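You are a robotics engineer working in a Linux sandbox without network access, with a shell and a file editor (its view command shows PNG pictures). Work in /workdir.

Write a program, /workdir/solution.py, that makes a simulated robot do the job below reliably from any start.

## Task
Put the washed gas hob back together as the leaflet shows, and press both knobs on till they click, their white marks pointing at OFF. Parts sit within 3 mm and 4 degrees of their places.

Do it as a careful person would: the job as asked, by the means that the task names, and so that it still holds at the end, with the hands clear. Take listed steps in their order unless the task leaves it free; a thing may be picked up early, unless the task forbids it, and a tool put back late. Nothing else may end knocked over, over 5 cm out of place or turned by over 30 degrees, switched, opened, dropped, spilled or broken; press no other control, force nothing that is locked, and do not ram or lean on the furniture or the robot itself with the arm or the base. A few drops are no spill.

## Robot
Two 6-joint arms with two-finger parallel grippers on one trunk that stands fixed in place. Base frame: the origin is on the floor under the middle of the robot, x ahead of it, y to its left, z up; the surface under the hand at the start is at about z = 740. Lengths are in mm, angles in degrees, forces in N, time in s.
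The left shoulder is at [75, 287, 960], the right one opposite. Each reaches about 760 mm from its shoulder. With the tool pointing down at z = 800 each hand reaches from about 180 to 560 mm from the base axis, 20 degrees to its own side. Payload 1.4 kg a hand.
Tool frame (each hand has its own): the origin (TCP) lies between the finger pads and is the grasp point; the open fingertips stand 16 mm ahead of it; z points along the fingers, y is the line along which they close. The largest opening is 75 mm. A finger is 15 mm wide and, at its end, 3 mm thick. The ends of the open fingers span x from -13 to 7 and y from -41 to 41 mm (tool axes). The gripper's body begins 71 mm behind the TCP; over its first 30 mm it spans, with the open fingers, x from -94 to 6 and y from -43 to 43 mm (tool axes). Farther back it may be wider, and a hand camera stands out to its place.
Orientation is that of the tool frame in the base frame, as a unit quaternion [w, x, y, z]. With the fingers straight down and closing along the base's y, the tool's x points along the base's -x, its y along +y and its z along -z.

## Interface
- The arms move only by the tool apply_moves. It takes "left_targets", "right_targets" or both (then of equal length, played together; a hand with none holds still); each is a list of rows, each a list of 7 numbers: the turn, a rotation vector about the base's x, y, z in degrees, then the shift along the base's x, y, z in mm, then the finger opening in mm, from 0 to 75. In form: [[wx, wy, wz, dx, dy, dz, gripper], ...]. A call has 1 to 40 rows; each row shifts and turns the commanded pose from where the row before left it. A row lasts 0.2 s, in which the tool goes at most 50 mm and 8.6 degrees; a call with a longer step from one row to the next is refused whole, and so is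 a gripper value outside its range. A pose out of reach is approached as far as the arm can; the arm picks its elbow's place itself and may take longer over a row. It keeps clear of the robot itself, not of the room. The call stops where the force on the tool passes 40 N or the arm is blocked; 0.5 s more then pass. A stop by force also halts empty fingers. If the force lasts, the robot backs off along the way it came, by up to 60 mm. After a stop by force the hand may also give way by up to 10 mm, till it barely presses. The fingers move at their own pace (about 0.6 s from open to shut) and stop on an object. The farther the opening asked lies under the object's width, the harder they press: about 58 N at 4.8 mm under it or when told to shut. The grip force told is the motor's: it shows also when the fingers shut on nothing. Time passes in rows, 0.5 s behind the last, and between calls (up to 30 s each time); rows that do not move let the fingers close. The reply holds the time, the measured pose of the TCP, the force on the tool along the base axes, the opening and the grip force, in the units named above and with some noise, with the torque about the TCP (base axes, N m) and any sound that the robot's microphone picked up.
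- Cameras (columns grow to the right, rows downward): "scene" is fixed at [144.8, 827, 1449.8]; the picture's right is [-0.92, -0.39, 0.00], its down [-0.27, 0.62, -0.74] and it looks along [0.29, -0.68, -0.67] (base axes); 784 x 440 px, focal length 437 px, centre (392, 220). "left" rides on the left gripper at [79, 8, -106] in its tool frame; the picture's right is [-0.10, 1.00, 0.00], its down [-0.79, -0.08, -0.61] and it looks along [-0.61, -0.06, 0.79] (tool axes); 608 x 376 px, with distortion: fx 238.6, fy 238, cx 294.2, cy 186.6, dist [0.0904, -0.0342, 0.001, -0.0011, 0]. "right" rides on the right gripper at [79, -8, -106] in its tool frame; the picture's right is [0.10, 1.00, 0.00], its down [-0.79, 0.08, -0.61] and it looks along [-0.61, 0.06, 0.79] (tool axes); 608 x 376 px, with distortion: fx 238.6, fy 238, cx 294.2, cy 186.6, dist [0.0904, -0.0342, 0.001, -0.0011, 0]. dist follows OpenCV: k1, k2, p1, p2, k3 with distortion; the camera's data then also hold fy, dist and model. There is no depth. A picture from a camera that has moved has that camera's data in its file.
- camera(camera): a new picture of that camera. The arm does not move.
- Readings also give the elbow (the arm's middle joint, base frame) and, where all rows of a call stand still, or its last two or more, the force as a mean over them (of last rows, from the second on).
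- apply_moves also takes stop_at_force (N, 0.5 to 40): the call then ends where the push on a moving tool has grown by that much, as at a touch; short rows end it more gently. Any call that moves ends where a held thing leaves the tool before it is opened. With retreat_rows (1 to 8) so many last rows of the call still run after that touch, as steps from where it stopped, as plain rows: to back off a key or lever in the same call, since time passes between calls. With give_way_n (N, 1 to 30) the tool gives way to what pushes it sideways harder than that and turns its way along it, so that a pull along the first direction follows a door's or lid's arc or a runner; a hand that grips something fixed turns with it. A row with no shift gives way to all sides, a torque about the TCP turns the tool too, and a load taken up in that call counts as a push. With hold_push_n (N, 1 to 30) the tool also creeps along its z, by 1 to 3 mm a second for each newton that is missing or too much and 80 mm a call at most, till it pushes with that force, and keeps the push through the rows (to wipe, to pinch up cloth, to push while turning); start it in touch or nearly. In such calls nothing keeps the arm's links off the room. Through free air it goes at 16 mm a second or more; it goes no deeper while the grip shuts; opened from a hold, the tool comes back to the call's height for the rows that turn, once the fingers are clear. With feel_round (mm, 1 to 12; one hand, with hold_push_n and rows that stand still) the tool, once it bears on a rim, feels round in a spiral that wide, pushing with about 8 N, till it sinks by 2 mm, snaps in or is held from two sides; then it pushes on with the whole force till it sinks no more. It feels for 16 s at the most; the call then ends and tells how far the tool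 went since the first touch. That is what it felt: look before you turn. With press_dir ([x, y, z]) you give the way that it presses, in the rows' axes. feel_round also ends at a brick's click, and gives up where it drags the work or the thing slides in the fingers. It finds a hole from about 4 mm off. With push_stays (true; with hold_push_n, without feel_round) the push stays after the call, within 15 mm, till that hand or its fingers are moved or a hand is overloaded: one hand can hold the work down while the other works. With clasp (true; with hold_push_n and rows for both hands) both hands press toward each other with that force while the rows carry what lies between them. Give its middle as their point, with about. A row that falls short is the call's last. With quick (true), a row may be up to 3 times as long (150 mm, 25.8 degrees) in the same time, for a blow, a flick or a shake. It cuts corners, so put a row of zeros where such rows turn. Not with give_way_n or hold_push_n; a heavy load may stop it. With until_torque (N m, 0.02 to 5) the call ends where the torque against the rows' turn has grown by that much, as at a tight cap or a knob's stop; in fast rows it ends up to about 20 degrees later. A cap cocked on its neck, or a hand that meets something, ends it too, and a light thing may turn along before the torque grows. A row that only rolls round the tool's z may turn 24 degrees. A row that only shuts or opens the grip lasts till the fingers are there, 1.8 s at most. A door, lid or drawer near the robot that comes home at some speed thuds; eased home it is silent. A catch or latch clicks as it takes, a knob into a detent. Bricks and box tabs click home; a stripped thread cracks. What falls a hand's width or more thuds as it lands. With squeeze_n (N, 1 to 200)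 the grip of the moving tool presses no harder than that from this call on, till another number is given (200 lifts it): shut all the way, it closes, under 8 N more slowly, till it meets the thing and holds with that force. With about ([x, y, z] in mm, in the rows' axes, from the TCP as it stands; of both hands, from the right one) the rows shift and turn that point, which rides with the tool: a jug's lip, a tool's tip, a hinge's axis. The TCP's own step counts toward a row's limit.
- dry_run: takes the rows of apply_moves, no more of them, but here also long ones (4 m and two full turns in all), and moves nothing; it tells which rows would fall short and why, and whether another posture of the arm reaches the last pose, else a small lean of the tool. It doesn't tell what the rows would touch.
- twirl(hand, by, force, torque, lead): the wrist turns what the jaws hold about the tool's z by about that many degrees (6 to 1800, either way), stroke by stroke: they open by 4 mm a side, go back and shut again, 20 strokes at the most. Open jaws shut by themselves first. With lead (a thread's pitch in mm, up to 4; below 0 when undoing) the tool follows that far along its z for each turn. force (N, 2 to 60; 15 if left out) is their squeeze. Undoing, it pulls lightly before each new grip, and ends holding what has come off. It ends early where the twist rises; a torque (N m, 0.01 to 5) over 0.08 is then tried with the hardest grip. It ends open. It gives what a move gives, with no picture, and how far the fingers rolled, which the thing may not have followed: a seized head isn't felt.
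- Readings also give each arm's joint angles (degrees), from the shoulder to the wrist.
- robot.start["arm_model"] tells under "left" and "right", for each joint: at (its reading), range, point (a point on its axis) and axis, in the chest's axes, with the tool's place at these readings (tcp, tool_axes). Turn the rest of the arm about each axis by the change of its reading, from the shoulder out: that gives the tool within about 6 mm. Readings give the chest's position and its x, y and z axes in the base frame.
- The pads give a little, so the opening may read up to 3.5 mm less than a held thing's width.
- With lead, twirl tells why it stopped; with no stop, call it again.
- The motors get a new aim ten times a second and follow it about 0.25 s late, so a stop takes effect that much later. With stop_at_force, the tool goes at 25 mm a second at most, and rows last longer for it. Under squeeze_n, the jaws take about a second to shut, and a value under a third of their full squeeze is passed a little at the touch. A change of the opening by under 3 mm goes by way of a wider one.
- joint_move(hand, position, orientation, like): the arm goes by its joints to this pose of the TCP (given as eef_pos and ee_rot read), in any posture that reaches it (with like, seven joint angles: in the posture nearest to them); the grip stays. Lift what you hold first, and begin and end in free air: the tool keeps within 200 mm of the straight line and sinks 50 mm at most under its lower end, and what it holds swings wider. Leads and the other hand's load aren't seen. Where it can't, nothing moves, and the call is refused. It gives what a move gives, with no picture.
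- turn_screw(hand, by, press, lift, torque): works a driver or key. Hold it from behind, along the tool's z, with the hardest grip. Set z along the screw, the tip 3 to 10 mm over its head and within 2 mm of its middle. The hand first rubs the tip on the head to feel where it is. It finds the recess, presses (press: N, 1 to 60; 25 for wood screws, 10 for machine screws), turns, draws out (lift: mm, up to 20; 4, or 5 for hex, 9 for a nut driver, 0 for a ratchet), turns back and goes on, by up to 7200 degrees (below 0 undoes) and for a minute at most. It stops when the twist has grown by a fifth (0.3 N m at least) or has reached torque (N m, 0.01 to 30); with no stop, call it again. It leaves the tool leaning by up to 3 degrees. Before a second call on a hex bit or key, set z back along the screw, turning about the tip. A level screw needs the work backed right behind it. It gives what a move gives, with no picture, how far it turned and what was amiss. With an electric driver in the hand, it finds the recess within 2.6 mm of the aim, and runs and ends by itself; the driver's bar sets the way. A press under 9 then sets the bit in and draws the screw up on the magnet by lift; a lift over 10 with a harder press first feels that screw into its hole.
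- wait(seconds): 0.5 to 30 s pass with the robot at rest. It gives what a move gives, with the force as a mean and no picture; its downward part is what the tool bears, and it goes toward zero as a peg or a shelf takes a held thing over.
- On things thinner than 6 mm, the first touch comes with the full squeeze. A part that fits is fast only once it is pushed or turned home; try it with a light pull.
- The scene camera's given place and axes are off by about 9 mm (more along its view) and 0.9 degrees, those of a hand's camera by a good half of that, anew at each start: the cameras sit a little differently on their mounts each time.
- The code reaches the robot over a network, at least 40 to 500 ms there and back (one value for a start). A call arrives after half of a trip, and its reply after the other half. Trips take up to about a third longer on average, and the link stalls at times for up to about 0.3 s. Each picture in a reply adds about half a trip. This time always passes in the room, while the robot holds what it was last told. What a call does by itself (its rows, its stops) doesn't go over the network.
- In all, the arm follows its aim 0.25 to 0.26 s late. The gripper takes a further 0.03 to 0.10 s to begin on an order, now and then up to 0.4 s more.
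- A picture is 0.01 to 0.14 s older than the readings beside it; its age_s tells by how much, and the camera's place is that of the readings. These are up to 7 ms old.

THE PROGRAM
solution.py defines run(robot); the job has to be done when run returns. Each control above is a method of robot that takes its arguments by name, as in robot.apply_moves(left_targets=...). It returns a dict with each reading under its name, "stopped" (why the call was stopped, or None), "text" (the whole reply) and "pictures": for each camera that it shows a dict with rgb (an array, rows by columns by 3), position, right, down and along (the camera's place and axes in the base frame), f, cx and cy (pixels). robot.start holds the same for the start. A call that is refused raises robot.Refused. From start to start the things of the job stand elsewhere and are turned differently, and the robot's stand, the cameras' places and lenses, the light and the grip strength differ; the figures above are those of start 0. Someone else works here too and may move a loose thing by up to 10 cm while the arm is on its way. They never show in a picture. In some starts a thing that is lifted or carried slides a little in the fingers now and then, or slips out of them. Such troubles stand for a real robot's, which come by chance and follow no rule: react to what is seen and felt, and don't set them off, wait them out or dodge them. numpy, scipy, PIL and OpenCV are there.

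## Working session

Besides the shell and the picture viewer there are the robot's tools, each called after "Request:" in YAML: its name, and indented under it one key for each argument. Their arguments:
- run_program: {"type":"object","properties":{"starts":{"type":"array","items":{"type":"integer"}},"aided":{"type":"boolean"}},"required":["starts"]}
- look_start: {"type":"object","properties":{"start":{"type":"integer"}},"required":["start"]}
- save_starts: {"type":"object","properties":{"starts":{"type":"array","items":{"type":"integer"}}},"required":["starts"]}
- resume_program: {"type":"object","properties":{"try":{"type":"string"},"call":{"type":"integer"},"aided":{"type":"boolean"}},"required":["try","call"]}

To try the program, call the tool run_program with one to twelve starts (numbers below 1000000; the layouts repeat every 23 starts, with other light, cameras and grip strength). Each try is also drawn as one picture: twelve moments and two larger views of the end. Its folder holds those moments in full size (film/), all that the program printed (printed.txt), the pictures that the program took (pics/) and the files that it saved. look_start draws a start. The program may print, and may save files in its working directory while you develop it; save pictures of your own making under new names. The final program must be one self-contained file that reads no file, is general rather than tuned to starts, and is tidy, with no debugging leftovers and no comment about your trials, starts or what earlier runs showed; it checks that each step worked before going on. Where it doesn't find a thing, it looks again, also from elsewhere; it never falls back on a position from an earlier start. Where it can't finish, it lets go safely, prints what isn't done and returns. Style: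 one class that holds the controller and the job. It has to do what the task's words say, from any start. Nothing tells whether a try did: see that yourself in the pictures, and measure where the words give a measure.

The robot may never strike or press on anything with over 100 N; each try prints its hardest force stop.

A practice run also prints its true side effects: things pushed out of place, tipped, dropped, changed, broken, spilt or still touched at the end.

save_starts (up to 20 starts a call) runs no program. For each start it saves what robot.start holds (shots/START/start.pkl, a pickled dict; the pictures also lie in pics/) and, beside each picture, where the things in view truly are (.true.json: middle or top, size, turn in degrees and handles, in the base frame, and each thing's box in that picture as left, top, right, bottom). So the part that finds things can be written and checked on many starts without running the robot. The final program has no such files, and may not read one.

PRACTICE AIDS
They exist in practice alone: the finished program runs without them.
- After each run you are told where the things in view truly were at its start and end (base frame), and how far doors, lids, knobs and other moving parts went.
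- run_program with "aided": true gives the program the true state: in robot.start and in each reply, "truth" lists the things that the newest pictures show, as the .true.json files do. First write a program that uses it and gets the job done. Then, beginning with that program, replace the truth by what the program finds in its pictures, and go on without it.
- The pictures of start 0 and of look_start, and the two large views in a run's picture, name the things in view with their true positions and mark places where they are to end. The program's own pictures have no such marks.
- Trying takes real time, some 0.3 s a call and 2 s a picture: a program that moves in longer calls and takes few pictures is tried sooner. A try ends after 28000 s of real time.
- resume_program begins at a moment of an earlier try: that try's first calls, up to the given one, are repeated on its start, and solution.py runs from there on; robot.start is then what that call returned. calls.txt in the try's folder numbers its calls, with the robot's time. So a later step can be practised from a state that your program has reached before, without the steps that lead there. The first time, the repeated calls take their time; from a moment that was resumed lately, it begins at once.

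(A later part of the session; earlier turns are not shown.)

```bash
cd /workdir && cmp solution.py runs/063_start458/solution.py && cmp solution.py runs/062_start454/solution.py && echo same; grep -nE "open\(|pickle|truth|debug|sys\.path|/workdir|imread|imwrite" solution.py; grep -nE "^(import|from|class|def run)" solution.py; cat runs/06[23]_start*/printed.txt | sed 's/in row [0-9]*//' | sort | uniq -c | cut -c1-170
```

```text
same
571:# An arm's calibration: what lies between its readings and the truth, with the values and spreads expected.
9:from functools import lru_cache
10:from types import SimpleNamespace
12:import cv2
13:import numpy as np
14:from scipy.spatial import ConvexHull, cKDTree
15:from scipy.spatial.transform import Rotation
701:class HobAssembly:
1748:def run(robot):
     23 The hob is put together.
      1 Trying again: the drip ring is not where it was
      2 Trying again: the hob knob is not where it was
      3 Trying again: the knob bezel is not where it was
      1 Trying again: the left arm was stopped: stopped  (left hand): the held thing left the tool; the commanded pose is now the measured one
      1 Trying again: the right arm was stopped: stopped  (right hand): the force on the tool passed its limit at 40 N (the readings are from after the stop); the command
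      5 Trying again: the right arm was stopped: stopped  (right hand): the held thing left the tool; the commanded pose is now the measured one
      2 Trying again: the small burner cap is not where it was
      1 Trying again: the small burner crown is not where it was
```

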